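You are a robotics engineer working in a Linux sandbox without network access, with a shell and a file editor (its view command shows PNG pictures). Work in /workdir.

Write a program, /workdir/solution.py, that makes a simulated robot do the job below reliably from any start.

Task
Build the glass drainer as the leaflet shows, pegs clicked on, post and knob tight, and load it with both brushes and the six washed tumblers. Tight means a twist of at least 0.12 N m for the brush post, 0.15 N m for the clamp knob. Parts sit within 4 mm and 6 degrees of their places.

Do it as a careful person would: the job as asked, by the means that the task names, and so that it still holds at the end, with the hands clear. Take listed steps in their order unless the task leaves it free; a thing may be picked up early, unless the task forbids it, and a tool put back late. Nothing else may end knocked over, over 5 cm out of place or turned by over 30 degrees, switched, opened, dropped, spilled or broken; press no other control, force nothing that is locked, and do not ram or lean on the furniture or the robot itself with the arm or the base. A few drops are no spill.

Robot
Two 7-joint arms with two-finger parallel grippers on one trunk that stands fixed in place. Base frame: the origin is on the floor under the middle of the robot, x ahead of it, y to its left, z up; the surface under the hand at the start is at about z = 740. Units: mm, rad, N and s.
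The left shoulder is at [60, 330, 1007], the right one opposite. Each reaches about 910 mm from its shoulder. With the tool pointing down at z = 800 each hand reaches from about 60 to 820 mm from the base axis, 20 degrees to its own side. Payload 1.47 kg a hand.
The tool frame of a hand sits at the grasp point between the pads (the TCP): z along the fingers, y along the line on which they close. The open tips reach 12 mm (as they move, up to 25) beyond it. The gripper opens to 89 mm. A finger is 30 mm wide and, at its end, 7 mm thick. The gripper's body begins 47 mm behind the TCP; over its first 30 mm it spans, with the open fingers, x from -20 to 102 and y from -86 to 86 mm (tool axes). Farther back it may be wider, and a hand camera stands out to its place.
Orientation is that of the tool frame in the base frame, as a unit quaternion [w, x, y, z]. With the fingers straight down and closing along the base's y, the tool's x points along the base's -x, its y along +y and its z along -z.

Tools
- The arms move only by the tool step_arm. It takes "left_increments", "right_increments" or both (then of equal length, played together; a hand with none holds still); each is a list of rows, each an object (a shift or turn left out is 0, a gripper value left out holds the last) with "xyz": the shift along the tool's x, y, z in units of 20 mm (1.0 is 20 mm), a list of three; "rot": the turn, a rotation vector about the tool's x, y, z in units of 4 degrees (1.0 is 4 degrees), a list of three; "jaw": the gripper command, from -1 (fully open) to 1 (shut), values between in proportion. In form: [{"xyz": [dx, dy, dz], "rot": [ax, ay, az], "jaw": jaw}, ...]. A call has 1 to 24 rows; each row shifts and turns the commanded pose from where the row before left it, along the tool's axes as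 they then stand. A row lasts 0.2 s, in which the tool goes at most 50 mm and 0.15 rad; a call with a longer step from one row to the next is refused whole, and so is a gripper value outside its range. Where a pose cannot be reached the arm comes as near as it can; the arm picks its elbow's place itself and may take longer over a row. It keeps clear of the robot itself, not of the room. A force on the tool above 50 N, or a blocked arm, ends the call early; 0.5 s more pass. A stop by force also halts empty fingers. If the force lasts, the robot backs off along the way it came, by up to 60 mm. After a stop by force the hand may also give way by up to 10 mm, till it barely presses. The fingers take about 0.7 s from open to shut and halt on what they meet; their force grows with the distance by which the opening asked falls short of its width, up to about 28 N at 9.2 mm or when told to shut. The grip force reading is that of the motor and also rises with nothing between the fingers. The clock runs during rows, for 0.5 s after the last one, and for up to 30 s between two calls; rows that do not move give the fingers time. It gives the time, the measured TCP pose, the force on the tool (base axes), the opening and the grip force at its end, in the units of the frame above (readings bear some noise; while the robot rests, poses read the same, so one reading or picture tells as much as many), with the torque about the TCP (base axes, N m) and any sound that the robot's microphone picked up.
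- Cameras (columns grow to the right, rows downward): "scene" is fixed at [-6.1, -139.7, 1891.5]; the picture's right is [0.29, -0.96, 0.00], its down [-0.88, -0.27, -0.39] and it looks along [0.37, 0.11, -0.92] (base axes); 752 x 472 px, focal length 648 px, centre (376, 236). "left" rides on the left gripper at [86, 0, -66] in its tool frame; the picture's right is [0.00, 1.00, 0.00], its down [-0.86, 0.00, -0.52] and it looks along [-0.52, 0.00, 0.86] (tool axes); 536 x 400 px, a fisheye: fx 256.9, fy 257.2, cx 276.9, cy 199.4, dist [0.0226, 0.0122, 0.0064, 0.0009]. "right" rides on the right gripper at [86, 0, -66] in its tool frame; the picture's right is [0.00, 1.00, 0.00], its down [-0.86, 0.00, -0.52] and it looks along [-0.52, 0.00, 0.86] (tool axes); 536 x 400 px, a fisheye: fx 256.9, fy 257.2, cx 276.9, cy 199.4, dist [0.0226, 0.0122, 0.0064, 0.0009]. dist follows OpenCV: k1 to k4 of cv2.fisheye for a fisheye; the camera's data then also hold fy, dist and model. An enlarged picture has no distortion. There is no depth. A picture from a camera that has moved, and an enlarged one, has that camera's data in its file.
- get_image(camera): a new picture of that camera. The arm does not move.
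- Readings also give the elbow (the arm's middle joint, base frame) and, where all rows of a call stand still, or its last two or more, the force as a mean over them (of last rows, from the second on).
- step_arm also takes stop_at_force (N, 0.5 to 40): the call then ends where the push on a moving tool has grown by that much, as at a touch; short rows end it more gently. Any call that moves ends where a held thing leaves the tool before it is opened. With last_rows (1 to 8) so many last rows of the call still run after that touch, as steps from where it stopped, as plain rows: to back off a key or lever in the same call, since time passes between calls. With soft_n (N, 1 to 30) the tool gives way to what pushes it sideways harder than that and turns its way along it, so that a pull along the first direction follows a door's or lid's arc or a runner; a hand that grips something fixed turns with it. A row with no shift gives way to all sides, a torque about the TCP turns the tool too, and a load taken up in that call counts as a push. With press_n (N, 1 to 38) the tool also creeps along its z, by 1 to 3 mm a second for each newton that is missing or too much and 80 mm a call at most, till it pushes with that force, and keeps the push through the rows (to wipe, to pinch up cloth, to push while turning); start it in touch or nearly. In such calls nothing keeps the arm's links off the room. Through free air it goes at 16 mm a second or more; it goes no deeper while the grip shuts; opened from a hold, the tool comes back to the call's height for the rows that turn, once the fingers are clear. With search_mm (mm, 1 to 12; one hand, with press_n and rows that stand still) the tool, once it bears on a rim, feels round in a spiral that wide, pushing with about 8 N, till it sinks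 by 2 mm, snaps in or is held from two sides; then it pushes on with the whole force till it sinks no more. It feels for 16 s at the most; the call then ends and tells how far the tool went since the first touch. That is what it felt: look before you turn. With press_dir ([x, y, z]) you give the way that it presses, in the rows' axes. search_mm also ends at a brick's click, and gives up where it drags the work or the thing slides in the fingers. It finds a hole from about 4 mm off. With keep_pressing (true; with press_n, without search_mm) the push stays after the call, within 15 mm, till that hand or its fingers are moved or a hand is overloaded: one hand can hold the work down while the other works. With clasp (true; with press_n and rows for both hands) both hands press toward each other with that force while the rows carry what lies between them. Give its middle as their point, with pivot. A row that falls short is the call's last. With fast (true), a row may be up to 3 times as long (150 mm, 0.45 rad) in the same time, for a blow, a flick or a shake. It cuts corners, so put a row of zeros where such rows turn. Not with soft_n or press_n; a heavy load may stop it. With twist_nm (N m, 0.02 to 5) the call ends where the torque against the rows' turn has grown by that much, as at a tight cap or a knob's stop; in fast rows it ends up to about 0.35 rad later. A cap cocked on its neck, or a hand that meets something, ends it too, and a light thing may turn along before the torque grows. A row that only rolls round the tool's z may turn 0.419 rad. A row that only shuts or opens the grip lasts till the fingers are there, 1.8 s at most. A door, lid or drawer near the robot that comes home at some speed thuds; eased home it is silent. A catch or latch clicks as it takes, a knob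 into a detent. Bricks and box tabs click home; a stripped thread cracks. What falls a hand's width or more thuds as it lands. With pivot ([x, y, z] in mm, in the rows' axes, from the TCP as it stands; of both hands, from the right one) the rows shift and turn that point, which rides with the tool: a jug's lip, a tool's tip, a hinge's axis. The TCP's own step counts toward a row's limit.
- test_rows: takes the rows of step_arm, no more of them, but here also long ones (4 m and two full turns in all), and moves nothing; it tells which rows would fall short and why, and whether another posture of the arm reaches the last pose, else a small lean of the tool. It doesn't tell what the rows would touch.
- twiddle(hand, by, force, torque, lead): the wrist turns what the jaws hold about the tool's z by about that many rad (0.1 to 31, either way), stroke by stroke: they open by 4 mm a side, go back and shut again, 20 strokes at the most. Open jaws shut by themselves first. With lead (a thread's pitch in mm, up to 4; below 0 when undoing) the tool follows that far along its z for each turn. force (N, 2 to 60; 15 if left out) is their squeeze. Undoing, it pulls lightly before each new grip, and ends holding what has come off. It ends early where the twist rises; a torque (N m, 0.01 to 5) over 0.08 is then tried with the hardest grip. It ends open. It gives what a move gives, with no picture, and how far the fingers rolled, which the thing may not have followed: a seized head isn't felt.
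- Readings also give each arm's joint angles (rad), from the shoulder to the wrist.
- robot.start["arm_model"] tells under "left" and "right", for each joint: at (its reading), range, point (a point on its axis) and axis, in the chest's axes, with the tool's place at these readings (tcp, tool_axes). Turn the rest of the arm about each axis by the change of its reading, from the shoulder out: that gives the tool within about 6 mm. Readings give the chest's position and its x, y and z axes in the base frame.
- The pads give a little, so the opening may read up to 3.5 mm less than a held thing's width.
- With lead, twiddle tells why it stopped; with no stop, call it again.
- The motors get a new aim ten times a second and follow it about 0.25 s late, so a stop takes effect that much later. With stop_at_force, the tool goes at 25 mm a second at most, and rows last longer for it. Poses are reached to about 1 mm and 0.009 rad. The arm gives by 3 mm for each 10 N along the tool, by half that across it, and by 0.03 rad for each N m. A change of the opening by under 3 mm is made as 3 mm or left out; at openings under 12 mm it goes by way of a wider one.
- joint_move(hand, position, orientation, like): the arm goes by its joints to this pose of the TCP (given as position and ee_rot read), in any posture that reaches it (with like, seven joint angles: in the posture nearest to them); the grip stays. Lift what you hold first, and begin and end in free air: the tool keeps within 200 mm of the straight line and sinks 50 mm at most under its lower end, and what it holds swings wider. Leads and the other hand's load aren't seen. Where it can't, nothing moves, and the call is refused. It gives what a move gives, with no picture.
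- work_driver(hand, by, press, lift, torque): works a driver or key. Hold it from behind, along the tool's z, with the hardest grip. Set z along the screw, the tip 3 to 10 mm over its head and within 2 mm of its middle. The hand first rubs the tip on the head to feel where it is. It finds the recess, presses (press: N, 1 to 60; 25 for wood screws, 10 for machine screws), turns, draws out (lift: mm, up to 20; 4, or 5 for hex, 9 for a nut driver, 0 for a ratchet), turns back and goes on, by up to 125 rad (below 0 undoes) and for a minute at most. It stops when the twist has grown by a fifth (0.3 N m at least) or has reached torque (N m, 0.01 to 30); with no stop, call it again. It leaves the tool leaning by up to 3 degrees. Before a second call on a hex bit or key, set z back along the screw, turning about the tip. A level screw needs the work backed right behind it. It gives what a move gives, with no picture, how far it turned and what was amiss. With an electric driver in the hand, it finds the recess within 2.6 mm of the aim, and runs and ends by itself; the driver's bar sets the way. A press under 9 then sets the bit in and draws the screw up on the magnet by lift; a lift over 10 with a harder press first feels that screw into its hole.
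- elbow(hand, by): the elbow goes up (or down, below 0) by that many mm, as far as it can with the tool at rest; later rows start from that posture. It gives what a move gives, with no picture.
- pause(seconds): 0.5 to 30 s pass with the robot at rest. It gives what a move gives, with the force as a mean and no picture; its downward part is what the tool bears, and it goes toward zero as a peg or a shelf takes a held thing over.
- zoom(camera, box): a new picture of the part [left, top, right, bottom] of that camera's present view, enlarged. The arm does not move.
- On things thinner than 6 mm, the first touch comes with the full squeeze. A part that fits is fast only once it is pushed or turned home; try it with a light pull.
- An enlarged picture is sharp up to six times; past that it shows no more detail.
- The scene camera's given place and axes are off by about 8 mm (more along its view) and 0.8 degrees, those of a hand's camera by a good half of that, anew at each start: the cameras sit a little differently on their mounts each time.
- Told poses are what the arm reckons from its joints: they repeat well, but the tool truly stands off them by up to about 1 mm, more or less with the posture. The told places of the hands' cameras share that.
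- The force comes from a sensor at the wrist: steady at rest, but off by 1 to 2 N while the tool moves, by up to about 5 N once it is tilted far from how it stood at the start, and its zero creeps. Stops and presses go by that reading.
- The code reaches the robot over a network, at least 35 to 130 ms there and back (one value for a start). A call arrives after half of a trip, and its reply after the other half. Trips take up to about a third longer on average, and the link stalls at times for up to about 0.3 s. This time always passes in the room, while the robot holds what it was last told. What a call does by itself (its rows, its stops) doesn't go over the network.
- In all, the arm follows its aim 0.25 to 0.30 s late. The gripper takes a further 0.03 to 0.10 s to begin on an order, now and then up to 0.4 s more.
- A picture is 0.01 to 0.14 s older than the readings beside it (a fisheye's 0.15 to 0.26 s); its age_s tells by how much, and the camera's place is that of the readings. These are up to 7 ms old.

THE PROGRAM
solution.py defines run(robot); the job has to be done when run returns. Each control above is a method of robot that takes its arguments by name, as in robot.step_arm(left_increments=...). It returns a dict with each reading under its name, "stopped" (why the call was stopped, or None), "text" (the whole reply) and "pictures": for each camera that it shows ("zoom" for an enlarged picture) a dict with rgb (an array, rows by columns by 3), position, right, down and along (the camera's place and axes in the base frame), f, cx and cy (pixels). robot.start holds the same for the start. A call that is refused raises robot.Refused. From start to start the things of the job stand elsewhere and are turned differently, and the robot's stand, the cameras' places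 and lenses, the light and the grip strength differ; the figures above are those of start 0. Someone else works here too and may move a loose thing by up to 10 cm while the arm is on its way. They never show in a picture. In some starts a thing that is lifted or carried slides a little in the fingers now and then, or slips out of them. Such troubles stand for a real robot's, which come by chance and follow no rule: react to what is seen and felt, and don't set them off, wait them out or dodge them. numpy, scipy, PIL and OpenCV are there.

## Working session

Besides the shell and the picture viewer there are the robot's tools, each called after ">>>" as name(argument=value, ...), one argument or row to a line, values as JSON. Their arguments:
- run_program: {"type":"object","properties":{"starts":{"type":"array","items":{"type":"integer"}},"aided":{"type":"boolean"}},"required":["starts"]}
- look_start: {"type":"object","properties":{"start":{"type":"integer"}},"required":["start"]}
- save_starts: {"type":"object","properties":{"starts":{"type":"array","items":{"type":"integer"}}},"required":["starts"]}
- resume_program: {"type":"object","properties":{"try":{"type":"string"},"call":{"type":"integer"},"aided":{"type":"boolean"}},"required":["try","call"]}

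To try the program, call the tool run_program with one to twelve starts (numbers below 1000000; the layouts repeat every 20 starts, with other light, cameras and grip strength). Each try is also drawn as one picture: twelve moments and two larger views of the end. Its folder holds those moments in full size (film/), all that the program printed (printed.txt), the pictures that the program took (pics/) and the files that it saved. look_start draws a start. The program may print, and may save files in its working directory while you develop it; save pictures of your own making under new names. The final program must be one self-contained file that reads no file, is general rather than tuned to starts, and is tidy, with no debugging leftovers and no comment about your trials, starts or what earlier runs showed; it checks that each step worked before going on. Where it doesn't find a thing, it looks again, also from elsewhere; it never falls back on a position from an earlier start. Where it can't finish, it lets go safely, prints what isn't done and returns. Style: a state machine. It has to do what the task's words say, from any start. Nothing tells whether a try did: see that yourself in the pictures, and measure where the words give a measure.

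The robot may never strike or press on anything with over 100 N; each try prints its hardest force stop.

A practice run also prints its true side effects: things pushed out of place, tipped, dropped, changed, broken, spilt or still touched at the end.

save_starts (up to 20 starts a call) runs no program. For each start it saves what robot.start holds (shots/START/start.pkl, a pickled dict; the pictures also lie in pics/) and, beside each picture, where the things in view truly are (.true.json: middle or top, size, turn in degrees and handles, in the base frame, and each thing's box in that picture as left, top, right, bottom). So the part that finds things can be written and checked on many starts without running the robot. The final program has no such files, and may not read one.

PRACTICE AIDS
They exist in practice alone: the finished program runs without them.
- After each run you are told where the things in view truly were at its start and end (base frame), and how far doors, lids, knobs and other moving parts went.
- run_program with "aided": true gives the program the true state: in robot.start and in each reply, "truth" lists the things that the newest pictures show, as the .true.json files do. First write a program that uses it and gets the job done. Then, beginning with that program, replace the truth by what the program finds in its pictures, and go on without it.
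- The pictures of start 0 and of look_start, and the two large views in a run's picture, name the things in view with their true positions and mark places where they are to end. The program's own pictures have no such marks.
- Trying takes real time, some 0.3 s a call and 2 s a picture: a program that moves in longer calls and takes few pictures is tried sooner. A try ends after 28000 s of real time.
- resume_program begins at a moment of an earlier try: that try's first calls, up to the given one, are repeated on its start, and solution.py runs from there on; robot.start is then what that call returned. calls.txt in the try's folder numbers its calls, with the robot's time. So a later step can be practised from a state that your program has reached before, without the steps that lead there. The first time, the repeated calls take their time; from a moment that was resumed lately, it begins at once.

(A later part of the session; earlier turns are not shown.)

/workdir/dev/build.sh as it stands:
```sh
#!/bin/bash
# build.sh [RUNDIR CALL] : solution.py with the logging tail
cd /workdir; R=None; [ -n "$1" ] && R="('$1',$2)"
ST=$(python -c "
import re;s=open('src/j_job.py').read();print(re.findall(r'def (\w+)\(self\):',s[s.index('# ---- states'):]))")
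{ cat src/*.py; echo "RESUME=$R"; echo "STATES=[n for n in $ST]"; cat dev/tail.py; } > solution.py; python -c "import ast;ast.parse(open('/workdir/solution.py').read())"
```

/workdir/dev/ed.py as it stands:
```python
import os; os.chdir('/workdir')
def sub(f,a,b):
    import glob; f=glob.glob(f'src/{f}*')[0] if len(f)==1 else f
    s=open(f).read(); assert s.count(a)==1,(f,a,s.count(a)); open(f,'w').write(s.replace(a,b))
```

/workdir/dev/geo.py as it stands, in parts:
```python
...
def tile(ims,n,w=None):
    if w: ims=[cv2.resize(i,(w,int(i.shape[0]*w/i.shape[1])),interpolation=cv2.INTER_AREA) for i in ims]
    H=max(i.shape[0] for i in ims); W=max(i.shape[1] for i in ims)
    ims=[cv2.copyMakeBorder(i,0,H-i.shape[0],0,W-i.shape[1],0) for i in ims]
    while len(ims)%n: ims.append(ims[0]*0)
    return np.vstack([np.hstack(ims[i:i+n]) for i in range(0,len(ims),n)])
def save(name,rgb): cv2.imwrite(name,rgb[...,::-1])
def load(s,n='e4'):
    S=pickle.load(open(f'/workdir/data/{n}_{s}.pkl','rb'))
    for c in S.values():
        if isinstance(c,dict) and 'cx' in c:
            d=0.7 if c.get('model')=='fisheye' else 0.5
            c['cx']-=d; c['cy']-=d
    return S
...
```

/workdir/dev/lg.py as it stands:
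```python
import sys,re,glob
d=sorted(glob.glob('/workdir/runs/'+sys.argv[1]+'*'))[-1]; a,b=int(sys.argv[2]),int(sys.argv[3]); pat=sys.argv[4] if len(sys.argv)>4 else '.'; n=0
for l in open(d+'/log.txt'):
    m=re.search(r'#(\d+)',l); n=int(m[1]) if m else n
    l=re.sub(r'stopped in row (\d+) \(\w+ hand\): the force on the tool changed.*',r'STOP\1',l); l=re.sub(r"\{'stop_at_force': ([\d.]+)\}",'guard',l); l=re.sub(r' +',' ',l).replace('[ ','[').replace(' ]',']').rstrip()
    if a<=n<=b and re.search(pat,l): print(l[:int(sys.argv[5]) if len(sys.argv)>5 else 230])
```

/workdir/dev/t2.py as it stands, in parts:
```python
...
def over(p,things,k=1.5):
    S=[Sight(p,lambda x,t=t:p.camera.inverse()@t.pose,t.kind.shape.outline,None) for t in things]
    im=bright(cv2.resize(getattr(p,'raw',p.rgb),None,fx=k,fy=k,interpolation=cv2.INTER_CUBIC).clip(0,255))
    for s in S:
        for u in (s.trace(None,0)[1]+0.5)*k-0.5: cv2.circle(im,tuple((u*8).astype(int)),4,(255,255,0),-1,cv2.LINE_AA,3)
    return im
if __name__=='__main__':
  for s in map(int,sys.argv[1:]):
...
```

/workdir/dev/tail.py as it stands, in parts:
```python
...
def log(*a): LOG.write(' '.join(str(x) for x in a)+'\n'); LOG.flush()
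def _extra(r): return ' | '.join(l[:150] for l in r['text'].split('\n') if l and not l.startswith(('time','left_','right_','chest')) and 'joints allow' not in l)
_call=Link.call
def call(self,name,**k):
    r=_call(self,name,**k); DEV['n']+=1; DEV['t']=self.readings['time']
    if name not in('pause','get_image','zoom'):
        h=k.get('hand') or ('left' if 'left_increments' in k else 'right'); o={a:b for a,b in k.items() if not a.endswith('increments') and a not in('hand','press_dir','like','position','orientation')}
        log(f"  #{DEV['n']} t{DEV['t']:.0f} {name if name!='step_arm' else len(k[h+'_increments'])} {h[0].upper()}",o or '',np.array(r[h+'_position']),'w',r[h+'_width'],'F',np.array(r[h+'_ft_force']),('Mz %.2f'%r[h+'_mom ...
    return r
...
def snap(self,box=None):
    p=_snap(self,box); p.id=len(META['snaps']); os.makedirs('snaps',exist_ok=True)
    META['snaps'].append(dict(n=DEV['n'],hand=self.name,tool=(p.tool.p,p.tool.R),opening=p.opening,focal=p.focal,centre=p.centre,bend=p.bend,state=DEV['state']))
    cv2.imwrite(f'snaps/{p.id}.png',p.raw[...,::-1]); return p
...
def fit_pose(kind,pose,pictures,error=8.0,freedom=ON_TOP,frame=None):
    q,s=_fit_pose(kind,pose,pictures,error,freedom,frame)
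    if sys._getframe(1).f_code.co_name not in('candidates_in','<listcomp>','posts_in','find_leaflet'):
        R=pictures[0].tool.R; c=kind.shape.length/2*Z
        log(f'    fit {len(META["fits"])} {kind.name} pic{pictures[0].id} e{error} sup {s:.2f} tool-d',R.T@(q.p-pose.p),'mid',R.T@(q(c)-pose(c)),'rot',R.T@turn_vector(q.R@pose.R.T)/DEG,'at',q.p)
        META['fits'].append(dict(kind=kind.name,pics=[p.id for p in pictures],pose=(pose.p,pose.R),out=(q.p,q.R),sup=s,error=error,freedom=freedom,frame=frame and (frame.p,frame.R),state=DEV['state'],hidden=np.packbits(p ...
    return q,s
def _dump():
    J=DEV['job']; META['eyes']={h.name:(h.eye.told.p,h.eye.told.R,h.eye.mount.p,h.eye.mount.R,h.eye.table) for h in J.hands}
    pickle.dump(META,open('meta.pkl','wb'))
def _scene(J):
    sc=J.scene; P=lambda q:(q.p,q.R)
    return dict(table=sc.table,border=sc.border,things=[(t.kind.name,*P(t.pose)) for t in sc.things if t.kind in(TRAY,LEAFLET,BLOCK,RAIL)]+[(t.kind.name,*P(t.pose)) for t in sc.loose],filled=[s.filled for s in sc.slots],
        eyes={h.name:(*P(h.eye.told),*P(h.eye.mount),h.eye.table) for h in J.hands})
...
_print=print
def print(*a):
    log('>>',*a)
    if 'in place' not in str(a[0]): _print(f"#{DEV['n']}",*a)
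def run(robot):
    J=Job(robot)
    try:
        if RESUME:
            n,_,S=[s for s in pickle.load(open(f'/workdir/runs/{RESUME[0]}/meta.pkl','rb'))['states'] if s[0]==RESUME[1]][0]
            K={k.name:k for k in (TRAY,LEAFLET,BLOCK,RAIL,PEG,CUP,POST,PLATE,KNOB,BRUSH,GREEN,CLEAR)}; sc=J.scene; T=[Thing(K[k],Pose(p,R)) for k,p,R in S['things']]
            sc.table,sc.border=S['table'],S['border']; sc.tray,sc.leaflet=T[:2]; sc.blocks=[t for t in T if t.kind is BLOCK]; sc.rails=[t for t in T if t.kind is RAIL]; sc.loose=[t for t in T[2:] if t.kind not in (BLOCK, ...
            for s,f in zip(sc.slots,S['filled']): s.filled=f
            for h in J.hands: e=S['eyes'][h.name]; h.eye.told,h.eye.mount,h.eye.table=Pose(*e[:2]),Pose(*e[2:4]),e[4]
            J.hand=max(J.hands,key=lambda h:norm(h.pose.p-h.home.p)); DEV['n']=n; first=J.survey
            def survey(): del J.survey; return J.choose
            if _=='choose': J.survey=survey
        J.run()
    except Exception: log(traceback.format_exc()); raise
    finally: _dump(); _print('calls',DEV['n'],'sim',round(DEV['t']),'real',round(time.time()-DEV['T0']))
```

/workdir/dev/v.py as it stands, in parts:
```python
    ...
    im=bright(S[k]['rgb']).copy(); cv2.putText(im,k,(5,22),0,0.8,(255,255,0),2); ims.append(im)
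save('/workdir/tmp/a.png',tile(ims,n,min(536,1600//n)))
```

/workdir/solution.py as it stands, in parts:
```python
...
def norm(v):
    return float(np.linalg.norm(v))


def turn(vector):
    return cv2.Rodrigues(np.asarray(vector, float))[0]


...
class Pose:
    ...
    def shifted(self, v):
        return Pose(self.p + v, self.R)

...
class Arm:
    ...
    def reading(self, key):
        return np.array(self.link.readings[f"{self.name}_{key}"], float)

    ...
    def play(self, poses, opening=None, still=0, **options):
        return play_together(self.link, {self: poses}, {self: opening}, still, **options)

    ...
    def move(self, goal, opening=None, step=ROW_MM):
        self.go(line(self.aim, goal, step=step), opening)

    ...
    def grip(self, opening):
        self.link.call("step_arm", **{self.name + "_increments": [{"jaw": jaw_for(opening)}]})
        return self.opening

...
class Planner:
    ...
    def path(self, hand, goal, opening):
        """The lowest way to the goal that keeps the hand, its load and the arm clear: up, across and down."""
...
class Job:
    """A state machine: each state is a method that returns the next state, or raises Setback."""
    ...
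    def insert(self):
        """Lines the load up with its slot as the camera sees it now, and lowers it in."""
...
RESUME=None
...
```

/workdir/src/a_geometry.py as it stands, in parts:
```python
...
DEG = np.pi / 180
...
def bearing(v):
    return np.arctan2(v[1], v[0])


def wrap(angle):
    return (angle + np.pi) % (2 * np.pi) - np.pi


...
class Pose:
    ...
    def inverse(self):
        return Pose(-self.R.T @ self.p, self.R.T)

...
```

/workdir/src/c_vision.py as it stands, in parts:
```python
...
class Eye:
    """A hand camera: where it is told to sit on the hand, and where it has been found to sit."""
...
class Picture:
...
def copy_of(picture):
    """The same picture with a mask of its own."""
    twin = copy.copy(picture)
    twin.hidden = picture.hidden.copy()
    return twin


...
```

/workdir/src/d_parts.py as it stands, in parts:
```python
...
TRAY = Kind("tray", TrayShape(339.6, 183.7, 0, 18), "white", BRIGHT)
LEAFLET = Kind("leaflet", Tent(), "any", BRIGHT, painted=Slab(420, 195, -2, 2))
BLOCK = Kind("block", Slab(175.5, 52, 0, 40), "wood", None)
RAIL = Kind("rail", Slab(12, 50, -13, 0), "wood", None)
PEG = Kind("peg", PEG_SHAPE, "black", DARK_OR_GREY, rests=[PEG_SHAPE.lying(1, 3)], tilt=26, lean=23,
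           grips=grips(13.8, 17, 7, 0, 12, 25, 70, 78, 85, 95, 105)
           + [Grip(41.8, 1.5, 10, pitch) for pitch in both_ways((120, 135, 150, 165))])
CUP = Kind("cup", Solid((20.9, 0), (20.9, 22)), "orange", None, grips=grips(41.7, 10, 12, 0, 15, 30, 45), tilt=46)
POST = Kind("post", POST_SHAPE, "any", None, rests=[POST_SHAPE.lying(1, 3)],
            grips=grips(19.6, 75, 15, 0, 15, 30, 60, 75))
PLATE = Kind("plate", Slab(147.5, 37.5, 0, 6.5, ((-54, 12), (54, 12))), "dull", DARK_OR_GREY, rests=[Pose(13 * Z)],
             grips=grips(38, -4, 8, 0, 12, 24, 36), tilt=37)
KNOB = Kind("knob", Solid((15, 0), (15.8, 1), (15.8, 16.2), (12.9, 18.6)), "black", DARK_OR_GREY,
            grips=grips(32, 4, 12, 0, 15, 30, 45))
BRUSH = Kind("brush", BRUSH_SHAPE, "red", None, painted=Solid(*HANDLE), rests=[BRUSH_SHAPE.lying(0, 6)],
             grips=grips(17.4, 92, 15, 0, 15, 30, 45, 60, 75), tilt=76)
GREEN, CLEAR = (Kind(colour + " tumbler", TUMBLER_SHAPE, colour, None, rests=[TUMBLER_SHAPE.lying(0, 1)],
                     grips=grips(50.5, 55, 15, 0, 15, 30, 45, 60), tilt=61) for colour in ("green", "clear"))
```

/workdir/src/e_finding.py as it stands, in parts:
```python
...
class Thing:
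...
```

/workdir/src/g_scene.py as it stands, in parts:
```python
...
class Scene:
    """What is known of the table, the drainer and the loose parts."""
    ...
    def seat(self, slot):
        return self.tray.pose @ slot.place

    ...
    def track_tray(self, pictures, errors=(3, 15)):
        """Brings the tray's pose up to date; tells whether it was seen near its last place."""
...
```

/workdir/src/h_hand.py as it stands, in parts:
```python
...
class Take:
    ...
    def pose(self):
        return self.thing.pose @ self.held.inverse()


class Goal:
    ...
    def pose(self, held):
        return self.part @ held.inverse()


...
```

```bash
cd /workdir; grep -E "#(67|98|102|128|452|496|257) " runs/019_start41/log.txt | cut -c1-700; echo; grep -c stop_at_force runs/019_start41/log.txt; python dev/lg.py 019 0 440 'guard|press|twiddle|^== insert' 200 | grep -v "1[01] [LR] guard" | head -90
```

```text
  #67 t167 7 R {'stop_at_force': 4.0} [560.7  60.6 801.6] w 14.0 F [ 0.2 -0.1  1.3]  stopped in row 6 (right hand): the force on the tool changed by as much as was asked; the commanded pose now lies on the row's line, as far along as the tool got stopped in row 6 (right hand): the force on the tool changed by as much as was asked; the commanded pose now lies on the row's line, as far along as t
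== click #67 t167 real264 peg
  #98 t239 7 R {'stop_at_force': 4.0} [555.1 -21.4 809.3] w 13.7 F [-0.1 -0.5  0.5]  stopped in row 3 (right hand): the force on the tool changed by as much as was asked; the commanded pose now lies on the row's line, as far along as the tool got stopped in row 3 (right hand): the force on the tool changed by as much as was asked; the commanded pose now lies on the row's line, as far along as t
  #102 t277 4 R {'stop_at_force': 6} [549.7 -19.4 799.6] w 13.7 F [ 0.4 -0.2  0.3]  stopped in row 2 (right hand): the force on the tool changed by as much as was asked; the commanded pose now lies on the row's line, as far along as the tool got stopped in row 2 (right hand): the force on the tool changed by as much as was asked; the commanded pose now lies on the row's line, as far along as t
== carry #102 t277 real524 peg
  #128 t329 7 R {'stop_at_force': 4.0} [551.  -28.5 802.9] w 13.7 F [1.  1.3 0.1]  stopped in row 5 (right hand): the force on the tool changed by as much as was asked; the commanded pose now lies on the row's line, as far along as the tool got stopped in row 5 (right hand): the force on the tool changed by as much as was asked; the commanded pose now lies on the row's line, as far along as t
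== click #128 t329 real643 peg
  #257 t649 23 L  [ 325.3 -106.7  823. ] w 13.7 F [ 2.3  0.3 -1.9]   left hand out of reach, approached as far as the arm can: row 11 (row 11: the arm would meet the other arm; short by 1.0 mm and 0.14 rad)
== recover #257 t649 real1246 peg
  #452 t1307 24 R {'stop_at_force': 4.0} [ 445.9 -189.3  982.4] w 17.6 F [-0.3 -0.5  0.4]  stopped in row 3 (right hand): the force on the tool changed by as much as was asked; the commanded pose now lies on the row's line, as far along as the tool got stopped in row 3 (right hand): the force on the tool changed by as much as was asked; the commanded pose now lies on the row's line, as far along as t
  #496 t1393 24 R {'stop_at_force': 4.0} [ 446.4 -192.9  989.6] w 17.6 F [-0.4 -2.   1.4]  stopped in row 3 (right hand): the force on the tool changed by as much as was asked; the commanded pose now lies on the row's line, as far along as the tool got stopped in row 3 (right hand): the force on the tool changed by as much as was asked; the commanded pose now lies on the row's line, as far along as t

130
 #50 t134 4 R guard [512.9 -534.5 787.4] w 14.0 F [-0.2 -0.4 -0.2]
== insert #64 t163 real255 peg
 #67 t167 7 R guard [560.7 60.6 801.6] w 14.0 F [0.2 -0.1 1.3] STOP6
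 #68 t169 8 R {'press_n': 30} [561.9 60.9 790.] w 14.0 F [-10. -8.8 27.8] heard: snap
 #84 t213 4 R guard [548.5 -306.9 790.5] w 14.0 F [0.8 -0.5 0.1] STOP4
== insert #95 t236 real396 peg
 #98 t239 7 R guard [555.1 -21.4 809.3] w 13.7 F [-0.1 -0.5 0.5] STOP3
 #99 t257 8 R {'press_n': 8, 'search_mm': 4} [553.8 -18. 805.6] w 14.0 F [7. -3. 6.3] the right tool went since the first touch: [-1.6, 3.4, -3.7]
 #100 t259 8 R {'press_n': 30} [554.8 -14.6 800.] w 13.7 F [-0.1 -6. 29.]
 #101 t276 8 R {'press_n': 30, 'search_mm': 4} [549.8 -19.6 799.4] w 13.7 F [-1.1 -3.4 24.2] the right tool went since the first touch: [-4.9, -5.0, -0.7]
 #102 t277 4 R guard [549.7 -19.4 799.6] w 13.7 F [0.4 -0.2 0.3] STOP2
 #114 t306 4 R guard [564.8 -315.8 785.5] w 13.7 F [0.5 -0.2 -0.2]
== insert #125 t325 real634 peg
 #128 t329 7 R guard [551. -28.5 802.9] w 13.7 F [1. 1.3 0.1] STOP5
 #129 t331 8 R {'press_n': 30} [551. -27. 789.9] w 13.7 F [-9.4 -3.6 24.3] heard: snap
 #146 t379 4 R guard [548.5 -359.7 786.9] w 14.0 F [-0.4 0.1 0.9] STOP4
== insert #157 t402 real779 peg
 #160 t406 7 R guard [546.9 -109.3 802.8] w 13.7 F [-0.5 -1. 0.6] STOP4
 #161 t408 8 R {'press_n': 30} [547.2 -109.2 793.2] w 13.7 F [-14.2 -8.3 30.6] heard: snap
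 #178 t449 4 R guard [615.2 -341.8 791.1] w 14.0 F [0.9 -0.6 0.2] STOP4
== insert #192 t478 real918 peg
 #195 t482 7 R guard [469.4 58.7 802.8] w 14.0 F [0. 0.5 0.2] STOP5
 #196 t484 8 R {'press_n': 30} [470.3 58.5 789.5] w 14.0 F [-7.4 -7.2 26.6] heard: snap
 #213 t533 4 R guard [407.5 -535.4 791.5] w 14.0 F [-0.2 -0.4 -0.1]
== insert #225 t560 real1078 peg
 #228 t563 7 R guard [465.4 -23.4 809.2] w 13.7 F [0.3 -0.3 -0.2] STOP5
 #229 t566 8 R {'press_n': 30} [465.5 -22.7 799.2] w 13.7 F [-11.4 -8.4 30.5] heard: snap
 #246 t618 4 L guard [303.9 -100.6 771.4] w 14.0 F [-0.1 0.5 0.] STOP4
 #258 t650 4 L guard [325.3 -106.7 823.] w 13.7 F [2.6 0.5 -1.8] left hand out of reach, approached as far as the arm can: row 2 (row 2: the arm would meet the other arm; short by 3.0 mm and 0.0 rad)
 #267 t675 4 L guard [311.6 -98.7 789.6] w 14.0 F [-1.2 2.9 0.1] STOP4
== insert #278 t698 real1351 peg
 #281 t702 7 L guard [461.7 -105.4 801.9] w 14.0 F [-0.2 1. 1.2] STOP5
 #282 t704 8 L {'press_n': 30} [462.7 -106.2 789.8] w 13.7 F [-8.3 10.8 27.7] heard: snap
 #294 t729 6 R guard [275.8 21.2 774.1] w 64.1 F [0. -0.6 0.4]
== insert #301 t742 real1439 cup
 #304 t746 5 R guard [555. -193.8 787.] w 41.6 F [0.3 -0.9 0.2] STOP5
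 #315 t772 6 L guard [317.6 -341.3 777.5] w 64.1 F [-0.5 1.1 0.2]
== insert #323 t788 real1529 cup
 #325 t790 4 L guard [445.1 -189.4 831.3] w 40.3 F [-0.4 1.5 -0.1]
 #330 t803 4 L guard [305.3 -105.6 779.2] w 40.0 F [-0.5 1.1 0.8] STOP4
 #339 t829 6 L guard [306.2 -107.4 774.] w 62.5 F [0. 0.9 0.3]
== insert #346 t842 real1637 cup
 #349 t846 5 L guard [448.5 -188.4 786.1] w 40.9 F [-0.4 0.4 -0.1] STOP5
 #368 t880 13 R guard [407.9 -406.1 846.2] w 41.9 F [0. -0.8 0.2]
== insert #372 t887 real1715 post
 #375 t891 8 R guard [499.9 -192.9 857.1] w 19.3 F [-0.6 -1.5 0.] STOP6
 #376 t952 twiddle R {'by': 20, 'torque': 0.2, 'lead': 1.25, 'force': 20} [500.4 -193.4 854.6] w 29.5 F [-0.2 -1. 0.] Mz 0.01 fingers rolled: 18.326 | strokes: 7
 #377 t996 twiddle R {'by': 20, 'torque': 0.2, 'lead': 1.25, 'force': 20} [499.5 -192.9 853.8] w 30.1 F [-0.7 -0.8 0.] Mz 0.02 the twist at the wrist rose to the torque asked for fingers rolled: 6.72 
 #378 t1008 twiddle R {'by': 1, 'torque': 0.2, 'lead': 1.25, 'force': 20} [498.8 -192.8 853.7] w 30.4 F [-0.2 -0.9 0.3] Mz 0.01 the twist at the wrist rose to the torque asked for fingers rolled: 0.01
 #388 t1024 5 R guard [299.4 273.7 773.8] w 59.9 F [-0.4 -0.9 0.]
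== insert #392 t1033 real1900 plate
 #406 t1057 6 L guard [335.8 -211.2 768.9] w 54.0 F [0.5 1.4 -0.1]
 #416 t1078 4 L guard [340.7 -70.5 770.] w 31.7 F [0.4 1.5 0.3] STOP4
 #424 t1095 6 R guard [341. -70.6 769.] w 54.0 F [-0.1 -0.8 0.2]
== insert #428 t1102 real1996 knob
 #431 t1106 8 R guard [499.6 -192.8 901.4] w 31.7 F [-0.6 -1.5 0.5] STOP5
 #432 t1170 twiddle R {'by': 20, 'torque': 0.22, 'lead': 1.25, 'force': 20} [499.2 -193.2 897.6] w 47.5 F [-0.2 -0.9 -0.2] Mz 0.02 fingers rolled: 17.977 | strokes: 7
 #433 t1232 twiddle R {'by': 20, 'torque': 0.22, 'lead': 1.25, 'force': 20} [500.1 -192.9 893.1] w 47.2 F [-0.1 -0.7 0.1] Mz 0.00 fingers rolled: 15.708 | strokes: 6
 #434 t1268 twiddle R {'by': 20, 'torque': 0.22, 'lead': 1.25, 'force': 20} [500. -192.6 892.4] w 47.2 F [-0.2 -0.4 0.] Mz 0.01 the twist at the wrist rose to the torque asked for fingers rolled: 4.03
 #435 t1280 twiddle R {'by': 1, 'torque': 0.22, 'lead': 1.25, 'force': 20} [500.2 -192.6 892.6] w 46.8 F [-0.2 -0.5 0.2] Mz 0.01 the twist at the wrist rose to the torque asked for fingers rolled: 0.0
```

View /workdir/runs/019_start41/film.png

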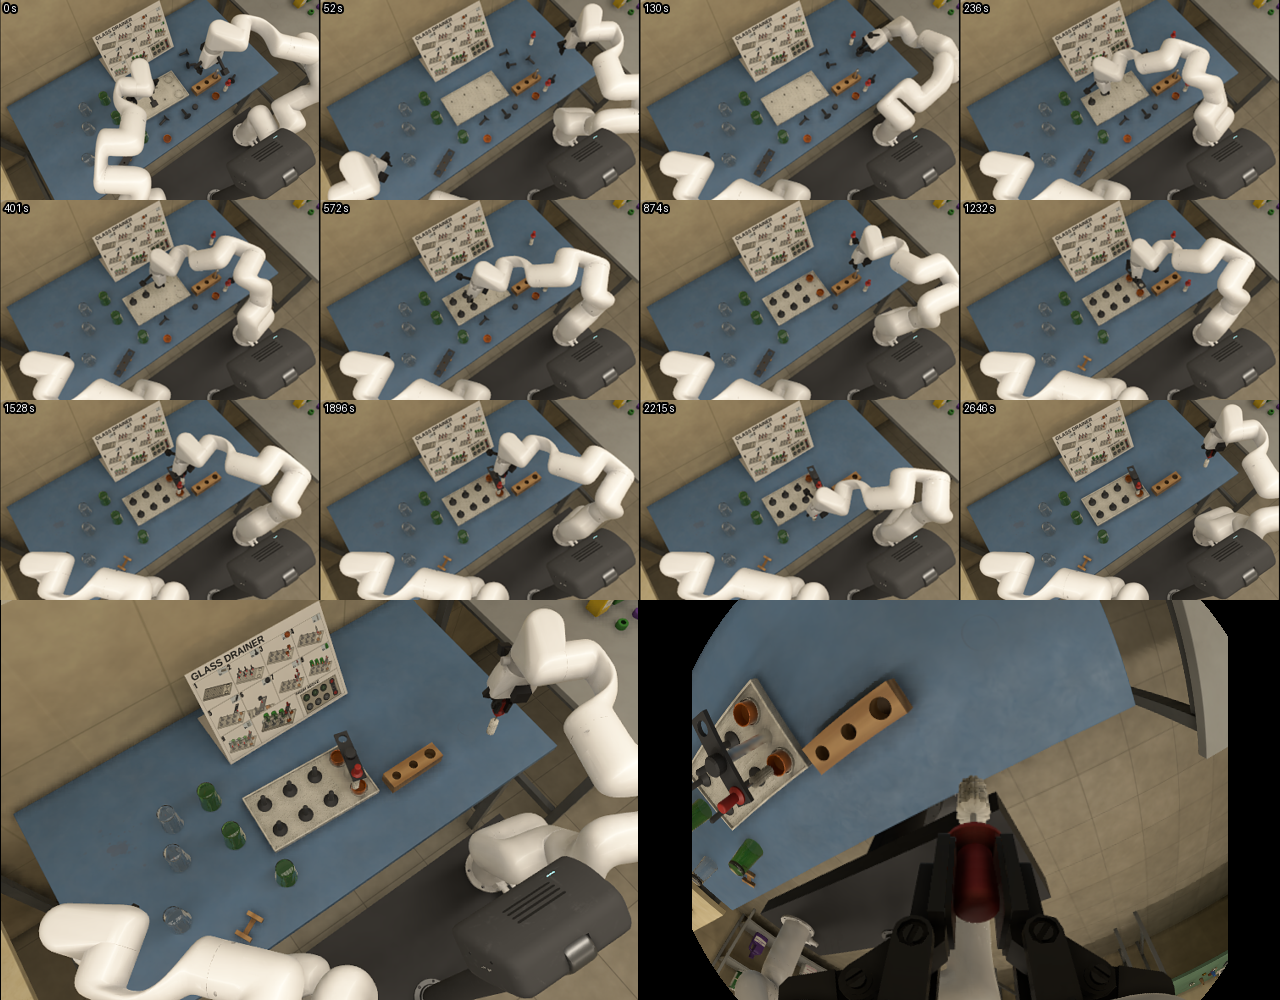

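```bash
cd /workdir; cat > dev/rl.py <<'EOF'
from lib import *
from t2 import over
KINDS={k.name:k for k in (TRAY,LEAFLET,BLOCK,RAIL,PEG,CUP,POST,PLATE,KNOB,BRUSH,GREEN,CLEAR)}
class Run:
    def __init__(s,pat):
        s.dir=sorted(glob.glob('/workdir/runs/'+pat+'*'))[-1]; s.M=pickle.load(open(s.dir+'/meta.pkl','rb')); s.eyes={}
        for h,e in s.M['eyes'].items():
            E=Eye.__new__(Eye); E.told,E.mount,E.table=Pose(*e[:2]),Pose(*e[2:4]),e[4]; s.eyes[h]=E
    def pic(s,i):
        m=s.M['snaps'][i]; p=Picture.__new__(Picture); p.raw=cv2.imread(f'{s.dir}/snaps/{i}.png')[...,::-1].copy()
        p.rgb=cv2.GaussianBlur(p.raw.astype(np.float32),(0,0),0.9); p.size=np.array(p.rgb.shape[1::-1]); p.focal,p.centre,p.bend,p.opening=m['focal'],m['centre'],m['bend'],m['opening']
        p.eye=s.eyes[m['hand']]; p.tool=Pose(*m['tool']); p.id=i; p.n=m['n']; p.state=m['state']; p.hand=m['hand']; return p
    def fit(s,i):
        f=s.M['fits'][i]; return KINDS[f['kind']],Pose(*f['pose']),Pose(*f['out']),[s.pic(j) for j in f['pics']],f
    def show(s,i,k=1.5):
        kind,a,b,P,f=s.fit(i); im=over(P[0],[Thing(kind,b)],k); cv2.putText(im,f"{i} {kind.name} {f['state']} {f['sup']:.2f}",(5,15),0,0.5,(255,255,255),1); return im
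    def scene(s,n):
        _,_,S=[x for x in s.M['states'] if x[0]<=n][-1]; sc=Scene(S['table']); T=[Thing(KINDS[k],Pose(p,R)) for k,p,R in S['things']]
        sc.border=S['border']; sc.tray,sc.leaflet=T[:2]; sc.blocks=[t for t in T if t.kind is BLOCK]; sc.rails=[t for t in T if t.kind is RAIL]; sc.loose=[t for t in T[2:] if t.kind not in (BLOCK,RAIL)]
        for sl,f in zip(sc.slots,S['filled']): sl.filled=f
        return sc
if __name__=='__main__':
    R=Run(sys.argv[1]); ims=[R.show(int(i),1.2) for i in sys.argv[2:]]; save('/workdir/tmp/a.png',tile(ims,min(3,int(np.ceil(len(ims)**0.5)))))
EOF
python dev/lg.py 019 385 440 'fit|==|press' 200; cat dev/geo.py | sed -n 1,42p | grep -A8 "def tile"; cd dev; rm -f ../tmp/*.png; python rl.py 019 4 11 17 95
```

```text
== pick #386 t1020 real1885 plate
== carry #389 t1025 real1890 plate
 fit 81 plate pic79 e3 sup 0.71 tool-d [-0.9 0.4 -0.] mid [-0.9 0.4 -0.] rot [-0.1 0.3 -0.3] at [500. -192. 902.7]
== insert #392 t1033 real1900 plate
 fit 82 tray pic80 e3 sup 1.00 tool-d [-0.2 0.2 -0.2] mid [-0.2 0.2 -0.2] rot [-0. -0. 0.] at [505.7 -67.9 740.3]
== release #395 t1037 real1907 plate
== check #397 t1040 real1909 plate
 fit 83 tray pic81 e3 sup 1.00 tool-d [0. -0.1 -0.5] mid [0. -0.1 -0.5] rot [0. -0. -0.] at [505.7 -67.8 740.7]
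 fit 84 plate pic81 e4 sup 0.84 tool-d [0.7 -0.2 0.1] mid [0.7 -0.2 0.1] rot [-0. 0. 0.2] at [500.4 -192.2 857.]
== choose #400 t1044 real1913 plate
== approach #401 t1048 real1919 knob
 fit 85 knob pic82 e6 sup 0.98 tool-d [-0.2 0.2 0.] mid [-0.2 0.2 0.] rot [0. 0. 0.4] at [335.5 -210.7 740.1]
== pick #404 t1054 real1925 knob
== carry #407 t1058 real1928 knob
 fit 86 knob pic83 e3 sup 1.00 tool-d [-2.1 -0.2 2.1] mid [-1.6 -0.2 2.1] rot [0.1 -3.1 0.] at [497.7 -192.6 899.8]
== carry #411 t1067 real1944 knob
 fit 87 knob pic84 e3 sup 0.96 tool-d [-0.2 -0.1 -0.1] mid [-0.1 -0.1 -0.1] rot [0.1 -1.1 0.] at [340.2 -70.8 764.9]
== set_down #414 t1075 real1959 knob
== choose #418 t1080 real1967 knob
== approach #419 t1087 real1974 knob
 fit 88 knob pic85 e6 sup 1.00 tool-d [-0.1 0.6 0.] mid [-0.1 0.6 0.] rot [-0. -0. 0.4] at [340.7 -70.5 740.1]
== pick #422 t1092 real1981 knob
== carry #425 t1096 real1985 knob
 fit 89 knob pic86 e3 sup 1.00 tool-d [-0.8 0.5 0.3] mid [-0.5 0.4 0.3] rot [-0.2 -1.5 -0.] at [498.6 -193.2 901.3]
== insert #428 t1102 real1996 knob
 fit 90 tray pic87 e3 sup 1.00 tool-d [-0.2 -0.1 -0.1] mid [-0.2 -0.1 -0.1] rot [0. 0. -0.] at [505.5 -67.7 740.2]
== tighten #431 t1106 real2004 knob
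== release #435 t1280 real2303 knob
== check #437 t1282 real2305 knob
 fit 91 tray pic88 e3 sup 0.93 tool-d [0. 0.4 -0.2] mid [0. 0.4 -0.2] rot [0. -0. -0.1] at [505.7 -68.1 740.3]
 fit 92 knob pic88 e4 sup 0.76 tool-d [-0.7 -0.3 -0.1] mid [-0.7 -0.3 -0.1] rot [-0. 0. 0.1] at [499. -192.8 863.1]
== choose #440 t1286 real2309 knob
== approach #440 t1286 real2311 brush
def tile(ims,n,w=None):
    if w: ims=[cv2.resize(i,(w,int(i.shape[0]*w/i.shape[1])),interpolation=cv2.INTER_AREA) for i in ims]
    H=max(i.shape[0] for i in ims); W=max(i.shape[1] for i in ims)
    ims=[cv2.copyMakeBorder(i,0,H-i.shape[0],0,W-i.shape[1],0) for i in ims]
    while len(ims)%n: ims.append(ims[0]*0)
    return np.vstack([np.hstack(ims[i:i+n]) for i in range(0,len(ims),n)])
def save(name,rgb): cv2.imwrite(name,rgb[...,::-1])
def load(s,n='e4'):
    S=pickle.load(open(f'/workdir/data/{n}_{s}.pkl','rb'))
```

View /workdir/tmp/a.png

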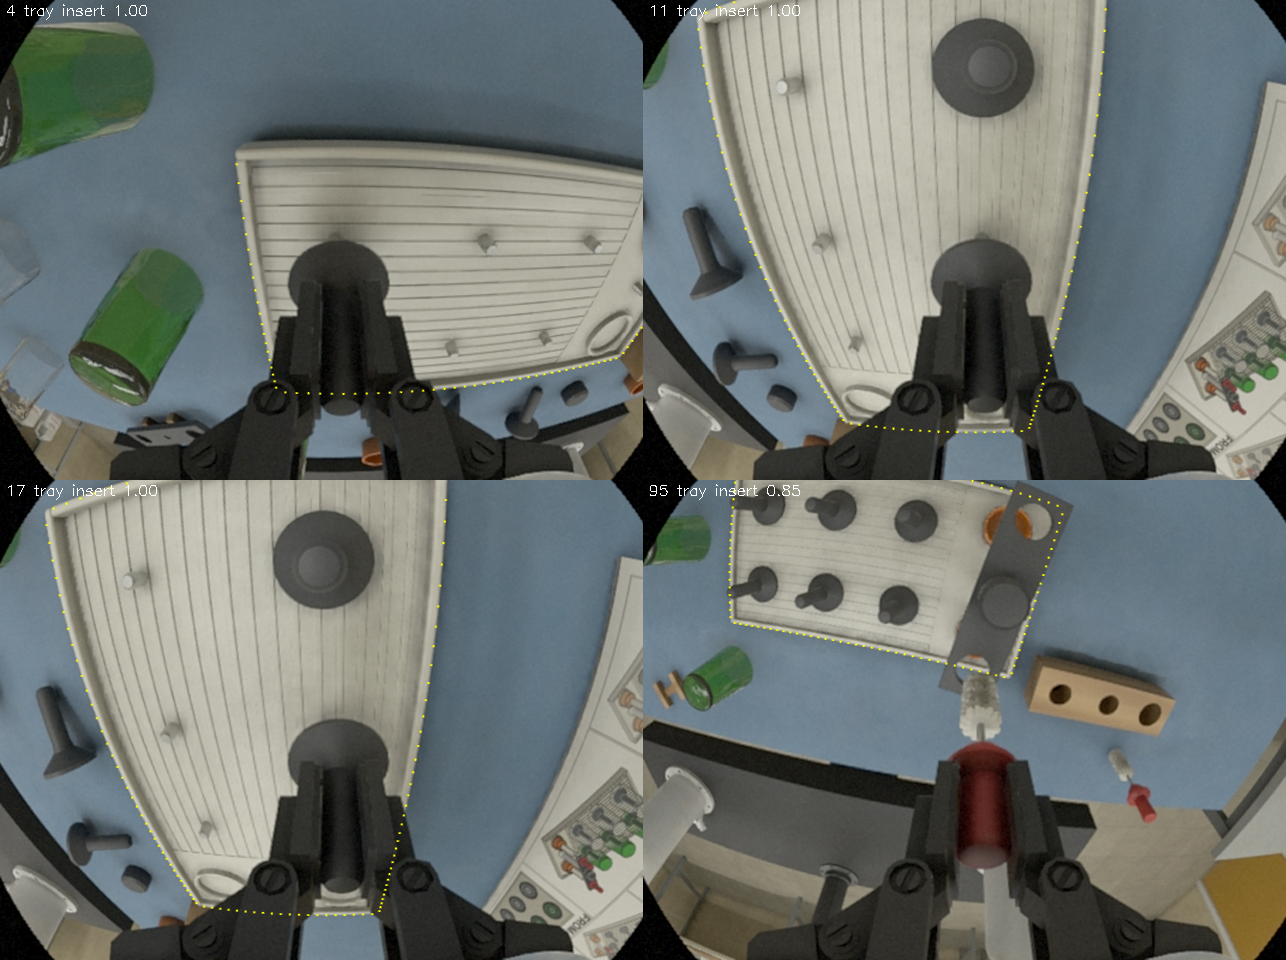

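```bash
cd /workdir/dev; cat > t.py <<'EOF'
from rl import *
R=Run('019'); sc=R.scene(440); ims=[]
pl=[s for s in sc.slots if s.kind is PLATE][0]
for i in (81,87,88,91,92,93,94):
    p=R.pic(i); sc.track_tray([copy_of(p)]); seat=sc.seat(pl)
    q,s=fit_pose(PLATE,seat,[p],8); d=sc.tray.pose.inverse()@q
    print(i,p.state,round(s,2),d.p,round(wrap(bearing(d.R[:,0])-np.pi/2)/DEG,2))
    if i in(81,88,93,94): ims.append(over(p,[Thing(PLATE,q)],1.3))
save('../tmp/a.png',tile(ims,2))
EOF
rm -f ../tmp/*.png; python t.py; cat ../runs/019_start41/printed.txt | tail -40 | cut -c1-400
```

```text
81 check 0.84 [124.47   0.72 116.3 ] -0.21
87 insert 0.49 [124.55   0.52 116.3 ] -0.3
88 check 0.77 [124.43   0.79 116.3 ] -6.1
91 insert 0.76 [124.69   0.63 116.3 ] -6.32
92 check 0.73 [124.77   1.7  116.3 ] -6.25
93 check 0.68 [125.     1.99 116.3 ] -5.93
94 check 0.73 [124.74   1.11 116.3 ] -5.95
#101 setback in click: the peg did not click
#257 setback in carry: the left arm did not get there: out of reach
#324 setback in insert: the tray is not where it was
#465 setback in check: the brush is not seen in its place
#497 setback in insert: the brush did not go in
#521 setback in insert: the brush did not go in
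#542 setback in insert: the brush did not go in
#566 setback in insert: the brush did not go in
#590 setback in insert: the brush did not go in
#614 setback in insert: the brush did not go in
#638 setback in insert: the brush did not go in
#662 setback in insert: the brush did not go in
#686 setback in insert: the brush did not go in
#710 setback in insert: the brush did not go in
#734 setback in insert: the brush did not go in
#758 setback in insert: the brush did not go in
#782 setback in insert: the brush did not go in
#806 setback in insert: the brush did not go in
#830 setback in insert: the brush did not go in
#854 setback in insert: the brush did not go in
#878 setback in insert: the brush did not go in
#902 setback in insert: the brush did not go in
#926 setback in insert: the brush did not go in
#950 setback in insert: the brush did not go in
#974 setback in insert: the brush did not go in
#975 not done: 2 x brush, 3 x green tumbler, 3 x clear tumbler
calls 975 sim 2646 real 5455
```

View /workdir/tmp/a.png

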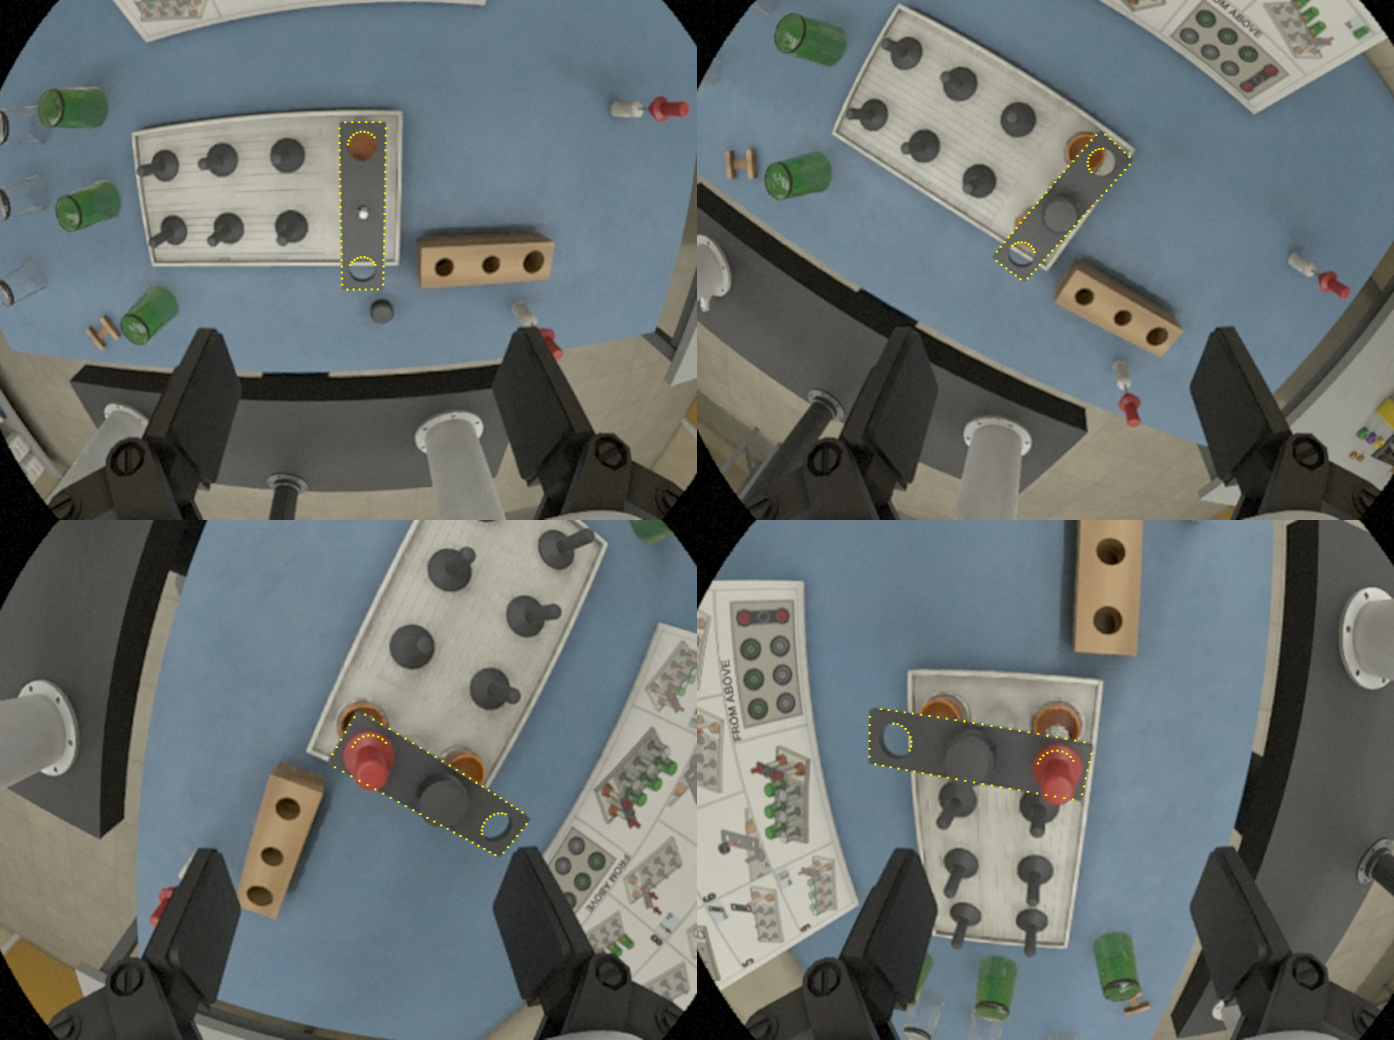

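>>> save_starts(
  starts=[41],
)

```text
shots/41: start.pkl, 
```

```bash
cd /workdir; python - <<'EOF'
import sys; sys.path.insert(0,'dev')
from ed import sub
s=open('dev/tail.py').read()
i=s.index('def run(robot):')
s=s[:i]+'''EXPERIMENT=None
def run(robot):
    if RESUME:
        S0=pickle.load(open(f'/workdir/runs/{RESUME[0]}/start.pkl','rb')); now=dict(robot.start)
        if 'left_position' not in now: now=robot.pause(seconds=0.5)
        robot.start.clear(); robot.start.update(S0)
    pickle.dump(dict(robot.start),open('start.pkl','wb'))
    J=Job(robot); DEV['job']=J
    try:
        if RESUME:
            J.link.readings=now
            for h in J.hands: h.aim=h.pose
            n,_,S=[s for s in pickle.load(open(f'/workdir/runs/{RESUME[0]}/meta.pkl','rb'))['states'] if s[0]<=RESUME[1]][-1]
            K={k.name:k for k in (TRAY,LEAFLET,BLOCK,RAIL,PEG,CUP,POST,PLATE,KNOB,BRUSH,GREEN,CLEAR)}; sc=J.scene; T=[Thing(K[k],Pose(p,R)) for k,p,R in S['things']]
            sc.table,sc.border=S['table'],S['border']; sc.tray,sc.leaflet=T[:2]; sc.blocks=[t for t in T if t.kind is BLOCK]; sc.rails=[t for t in T if t.kind is RAIL]; sc.loose=[t for t in T[2:] if t.kind not in (BLOCK,RAIL)]
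            for s,f in zip(sc.slots,S['filled']): s.filled=f
            for s,q in zip(sc.slots,S.get('places',[])): s.place=Pose(*q)
            for h in J.hands: e=S['eyes'][h.name]; h.eye.told,h.eye.mount,h.eye.table=Pose(*e[:2]),Pose(*e[2:4]),e[4]
            J.hand=max(J.hands,key=lambda h:norm(h.pose.p-h.home.p)); DEV['n']=RESUME[1]
            def survey(): del J.survey; return (EXPERIMENT(J) if EXPERIMENT else J.choose)
            if _=='choose': J.survey=survey
        J.run()
    except Exception: log(traceback.format_exc()); raise
    finally: _dump(); _print('calls',DEV['n'],'sim',round(DEV['t']),'real',round(time.time()-DEV['T0']))
'''
s=s.replace("filled=[s.filled for s in sc.slots],","filled=[s.filled for s in sc.slots],places=[P(s.place) for s in sc.slots],")
s=s.replace("r['stopped'] or '',_extra(r))","(r['stopped'] or '')[:17],_extra(r))").replace("if l and not l.startswith(('time',","if l and not l.startswith(('stopped in row','time',")
open('dev/tail.py','w').write(s)
s=open('dev/lg.py').read().replace("l=re.sub(r'stopped in row (\\d+) \\(\\w+ hand\\): the force on the tool changed.*',r'STOP\\1',l);","l=re.sub(r'stopped in row (\\d+) \\(\\w+ hand\\): the force on the tool changed.*',r'STOP\\1',l); l=l.replace('stopped in row ','STOP');")
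open('dev/lg.py','w').write(s)
EOF
cat > dev/xk.py <<'EOF'
def EXPERIMENT(J):
    sc=J.scene; h=J.hands[1]; L=J.hands[0]; J.hand=h
    sc.loose=[t for t in sc.loose if t.kind is not KNOB]
    pl=[s for s in sc.slots if s.kind is PLATE][0]; kn=[s for s in sc.slots if s.kind is KNOB][0]
    def look(tag):
        at=h.aim; h.move(at.shifted(110*Z)); p=h.snap(); sc.track_tray([copy_of(p)])
        q,s=fit_pose(PLATE,sc.seat(pl),[p],10); d=sc.tray.pose.inverse()@q
        print(tag,'plate',round(s,2),d.p,round(wrap(bearing(d.R[:,0])-np.pi/2)/DEG,2),'tray yaw',round(bearing(sc.tray.pose.R[:,0])/DEG,2))
        h.move(at.shifted(10*Z)); h.move(at)
    for by,tq in ((6,0.06),(2,0.11),(2,0.16),(2,0.19),(2,0.22),(2,0.26),(-0.6,None),(2,0.17)):
        k=dict(torque=tq) if tq else {}
        r=J.link.call('twiddle',hand='right',by=by,lead=1.25*np.sign(by),force=20,**k); h.aim=h.pose
        print(tq,_extra(r))
        if not tq: h.grip(47)
        look(tq)
    return None
EOF
sleep 5; ls shots/41; cp shots/41/start.pkl runs/019_start41/start.pkl; bash dev/build.sh 019_start41 433; cat dev/xk.py >> solution.py; sed -n 431,434p runs/019_start41/calls.txt
```

```text
pics
start.pkl
431 1105.7 s step_arm
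432 1169.7 s twiddle
433 1232.0 s twiddle
434 1267.6 s twiddle
```

>>> resume_program(
  try="019_start41",
  call=433,
)

```text
start 41: the program ran to its end; ended at 1403 s after 49 calls; force stops 0; side effects: none; picture: runs/021_start41/film.png
truly, at the start (base frame, mm): 
truly, at the end (base frame, mm): 
#434 0.06 fingers rolled: 3.56 | strokes: 4 | stopped: the twist at the wrist rose to the torque asked for
#437 0.06 plate 0.72 [124.4  -0.1 116.3] -0.95 tray yaw -92.71
#440 0.11 fingers rolled: 0.017 | strokes: 2 | stopped: the twist at the wrist rose to the torque asked for
#443 0.11 plate 0.82 [124.4  -0.1 116.3] -1.82 tray yaw -92.72
#446 0.16 fingers rolled: 0.017 | strokes: 2 | stopped: the twist at the wrist rose to the torque asked for
#449 0.16 plate 0.85 [124.5   0.1 116.3] -5.61 tray yaw -92.73
#452 0.19 fingers rolled: 0.017 | strokes: 2 | stopped: the twist at the wrist rose to the torque asked for
#455 0.19 plate 0.93 [124.3   0.1 116.3] -4.06 tray yaw -92.71
#458 0.22 fingers rolled: 0.017 | strokes: 2 | stopped: the twist at the wrist rose to the torque asked for
#461 0.22 plate 0.95 [124.2   0.  116.3] -6.34 tray yaw -92.72
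#464 0.26 fingers rolled: 0.017 | strokes: 2 | stopped: the twist at the wrist rose to the torque asked for
#467 0.26 plate 0.86 [124.2   0.1 116.3] -7.47 tray yaw -92.75
#470 None fingers rolled: -0.593 | strokes: 2
#474 None plate 0.38 [124.9  10.2 116.3] -0.41 tray yaw -92.71
#477 0.17 fingers rolled: 0.349 | strokes: 2 | stopped: the twist at the wrist rose to the torque asked for
#480 0.17 plate 0.85 [124.2  -0.1 116.3] -2.26 tray yaw -92.73
#482 not done: 1 x knob, 2 x brush, 3 x green tumbler, 3 x clear tumbler
calls 482 sim 1403 real 1888
```

```bash
cd /workdir; cat > dev/xk.py <<'EOF'
def EXPERIMENT(J):
    sc=J.scene; h=J.hands[1]; L=J.hands[0]; J.hand=h
    sc.loose=[t for t in sc.loose if t.kind is not KNOB]
    pl=[s for s in sc.slots if s.kind is PLATE][0]; kn=[s for s in sc.slots if s.kind is KNOB][0]
    def look(tag):
        at=h.aim; h.move(at.shifted(110*Z)); p=h.snap(); sc.track_tray([copy_of(p)])
        q,s=fit_pose(PLATE,sc.seat(pl),[p],10); d=sc.tray.pose.inverse()@q
        print(tag,'plate',round(s,2),d.p,round(wrap(bearing(d.R[:,0])-np.pi/2)/DEG,2),'tray yaw',round(bearing(sc.tray.pose.R[:,0])/DEG,2))
        h.move(at.shifted(10*Z)); h.move(at)
    def mz(): return float(h.reading('moment')[2])
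    def creep(step,limit,n=25):
        J.link.call('pause',seconds=0.5); m0=mz(); y0=bearing(h.pose.R[:,0]); h.grip(0); J.link.call('pause',seconds=0.5); out=[f'w{h.opening} grip {mz()-m0:.3f}']
        for i in range(n):
            h.play([h.aim@Pose(R=turn(step*DEG*Z))],still=2); out.append(f'{-wrap(bearing(h.pose.R[:,0])-y0)/DEG:.1f}:{mz()-m0:.3f}')
            if abs(mz()-m0)>limit: break
        J.link.call('pause',seconds=1); out.append(f'hold {mz()-m0:.3f}')
        h.grip(47); J.link.call('pause',seconds=0.5); out.append(f'open {mz()-m0:.3f} m0 {m0:.3f}'); print(' '.join(out))
    r=J.link.call('twiddle',hand='right',by=6,lead=1.25,force=20,torque=0.06); h.aim=h.pose; print(_extra(r), h.joints); look('down')
    creep(1.5,0.18); look('0.18')
    creep(1.0,0.18); look('0.18 again')
    creep(1.0,0.28); look('0.28')
    creep(-1.0,1,14); look('back')
    creep(1.5,0.2); look('0.2')
    return None
EOF
bash dev/build.sh 019_start41 433; cat dev/xk.py >> solution.py
```

```text
(no output)
```

>>> resume_program(
  try="019_start41",
  call=433,
)

```text
start 41: the program ran to its end; ended at 1395 s after 103 calls; force stops 0; side effects: none; picture: runs/022_start41/film.png
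truly, at the start (base frame, mm): 
truly, at the end (base frame, mm): 
#434 fingers rolled: 3.543 | strokes: 4 | stopped: the twist at the wrist rose to the torque asked for [ 0.1  0.   0.2  2.2 -0.   0.9  0.2]
#437 down plate 0.77 [124.5   0.3 116.3] -2.91 tray yaw -92.72
#457 w31.7 grip 0.000 1.3:0.070 3.0:0.090 4.5:0.100 5.9:0.090 7.3:0.110 9.2:0.120 10.4:0.150 11.7:0.170 13.1:0.160 14.6:0.140 16.1:0.160 17.6:0.190 hold 0.190 open 0.010 m0 0.010
#460 0.18 plate 0.85 [124.5   0.3 116.3] -8.13 tray yaw -92.74
#469 w31.7 grip 0.000 0.6:0.200 hold 0.100 open 0.010 m0 0.010
#472 0.18 again plate 0.87 [124.5   0.5 116.3] -8.1 tray yaw -92.74
#486 w31.7 grip -0.010 0.6:0.200 1.4:0.230 2.6:0.240 3.3:0.240 4.6:0.230 5.2:0.300 hold 0.180 open 0.000 m0 0.010
#489 0.28 plate 0.87 [124.5   0.5 116.3] -8.35 tray yaw -92.78
#511 w31.7 grip 0.010 -0.7:-0.170 -1.9:-0.170 -2.9:-0.160 -3.8:-0.220 -4.9:-0.190 -5.8:-0.170 -6.8:-0.190 -7.8:-0.170 -8.8:-0.180 -9.8:-0.150 -10.7:-0.150 -11.9:-0.140 -12.9:-0.150 -13.7:-0.120 hold -0.070 open 0.010 m0 0.010
#514 back plate 0.93 [124.5   0.4 116.3] 3.14 tray yaw -92.76
#531 w31.7 grip 0.000 1.0:0.160 2.3:0.160 3.9:0.160 5.3:0.180 6.8:0.170 8.5:0.160 9.8:0.170 11.3:0.170 12.6:0.260 hold 0.150 open 0.000 m0 0.010
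#534 0.2 plate 0.85 [124.5   0.4 116.3] -8.37 tray yaw -92.75
#536 not done: 1 x knob, 2 x brush, 3 x green tumbler, 3 x clear tumbler
calls 536 sim 1395 real 499
```

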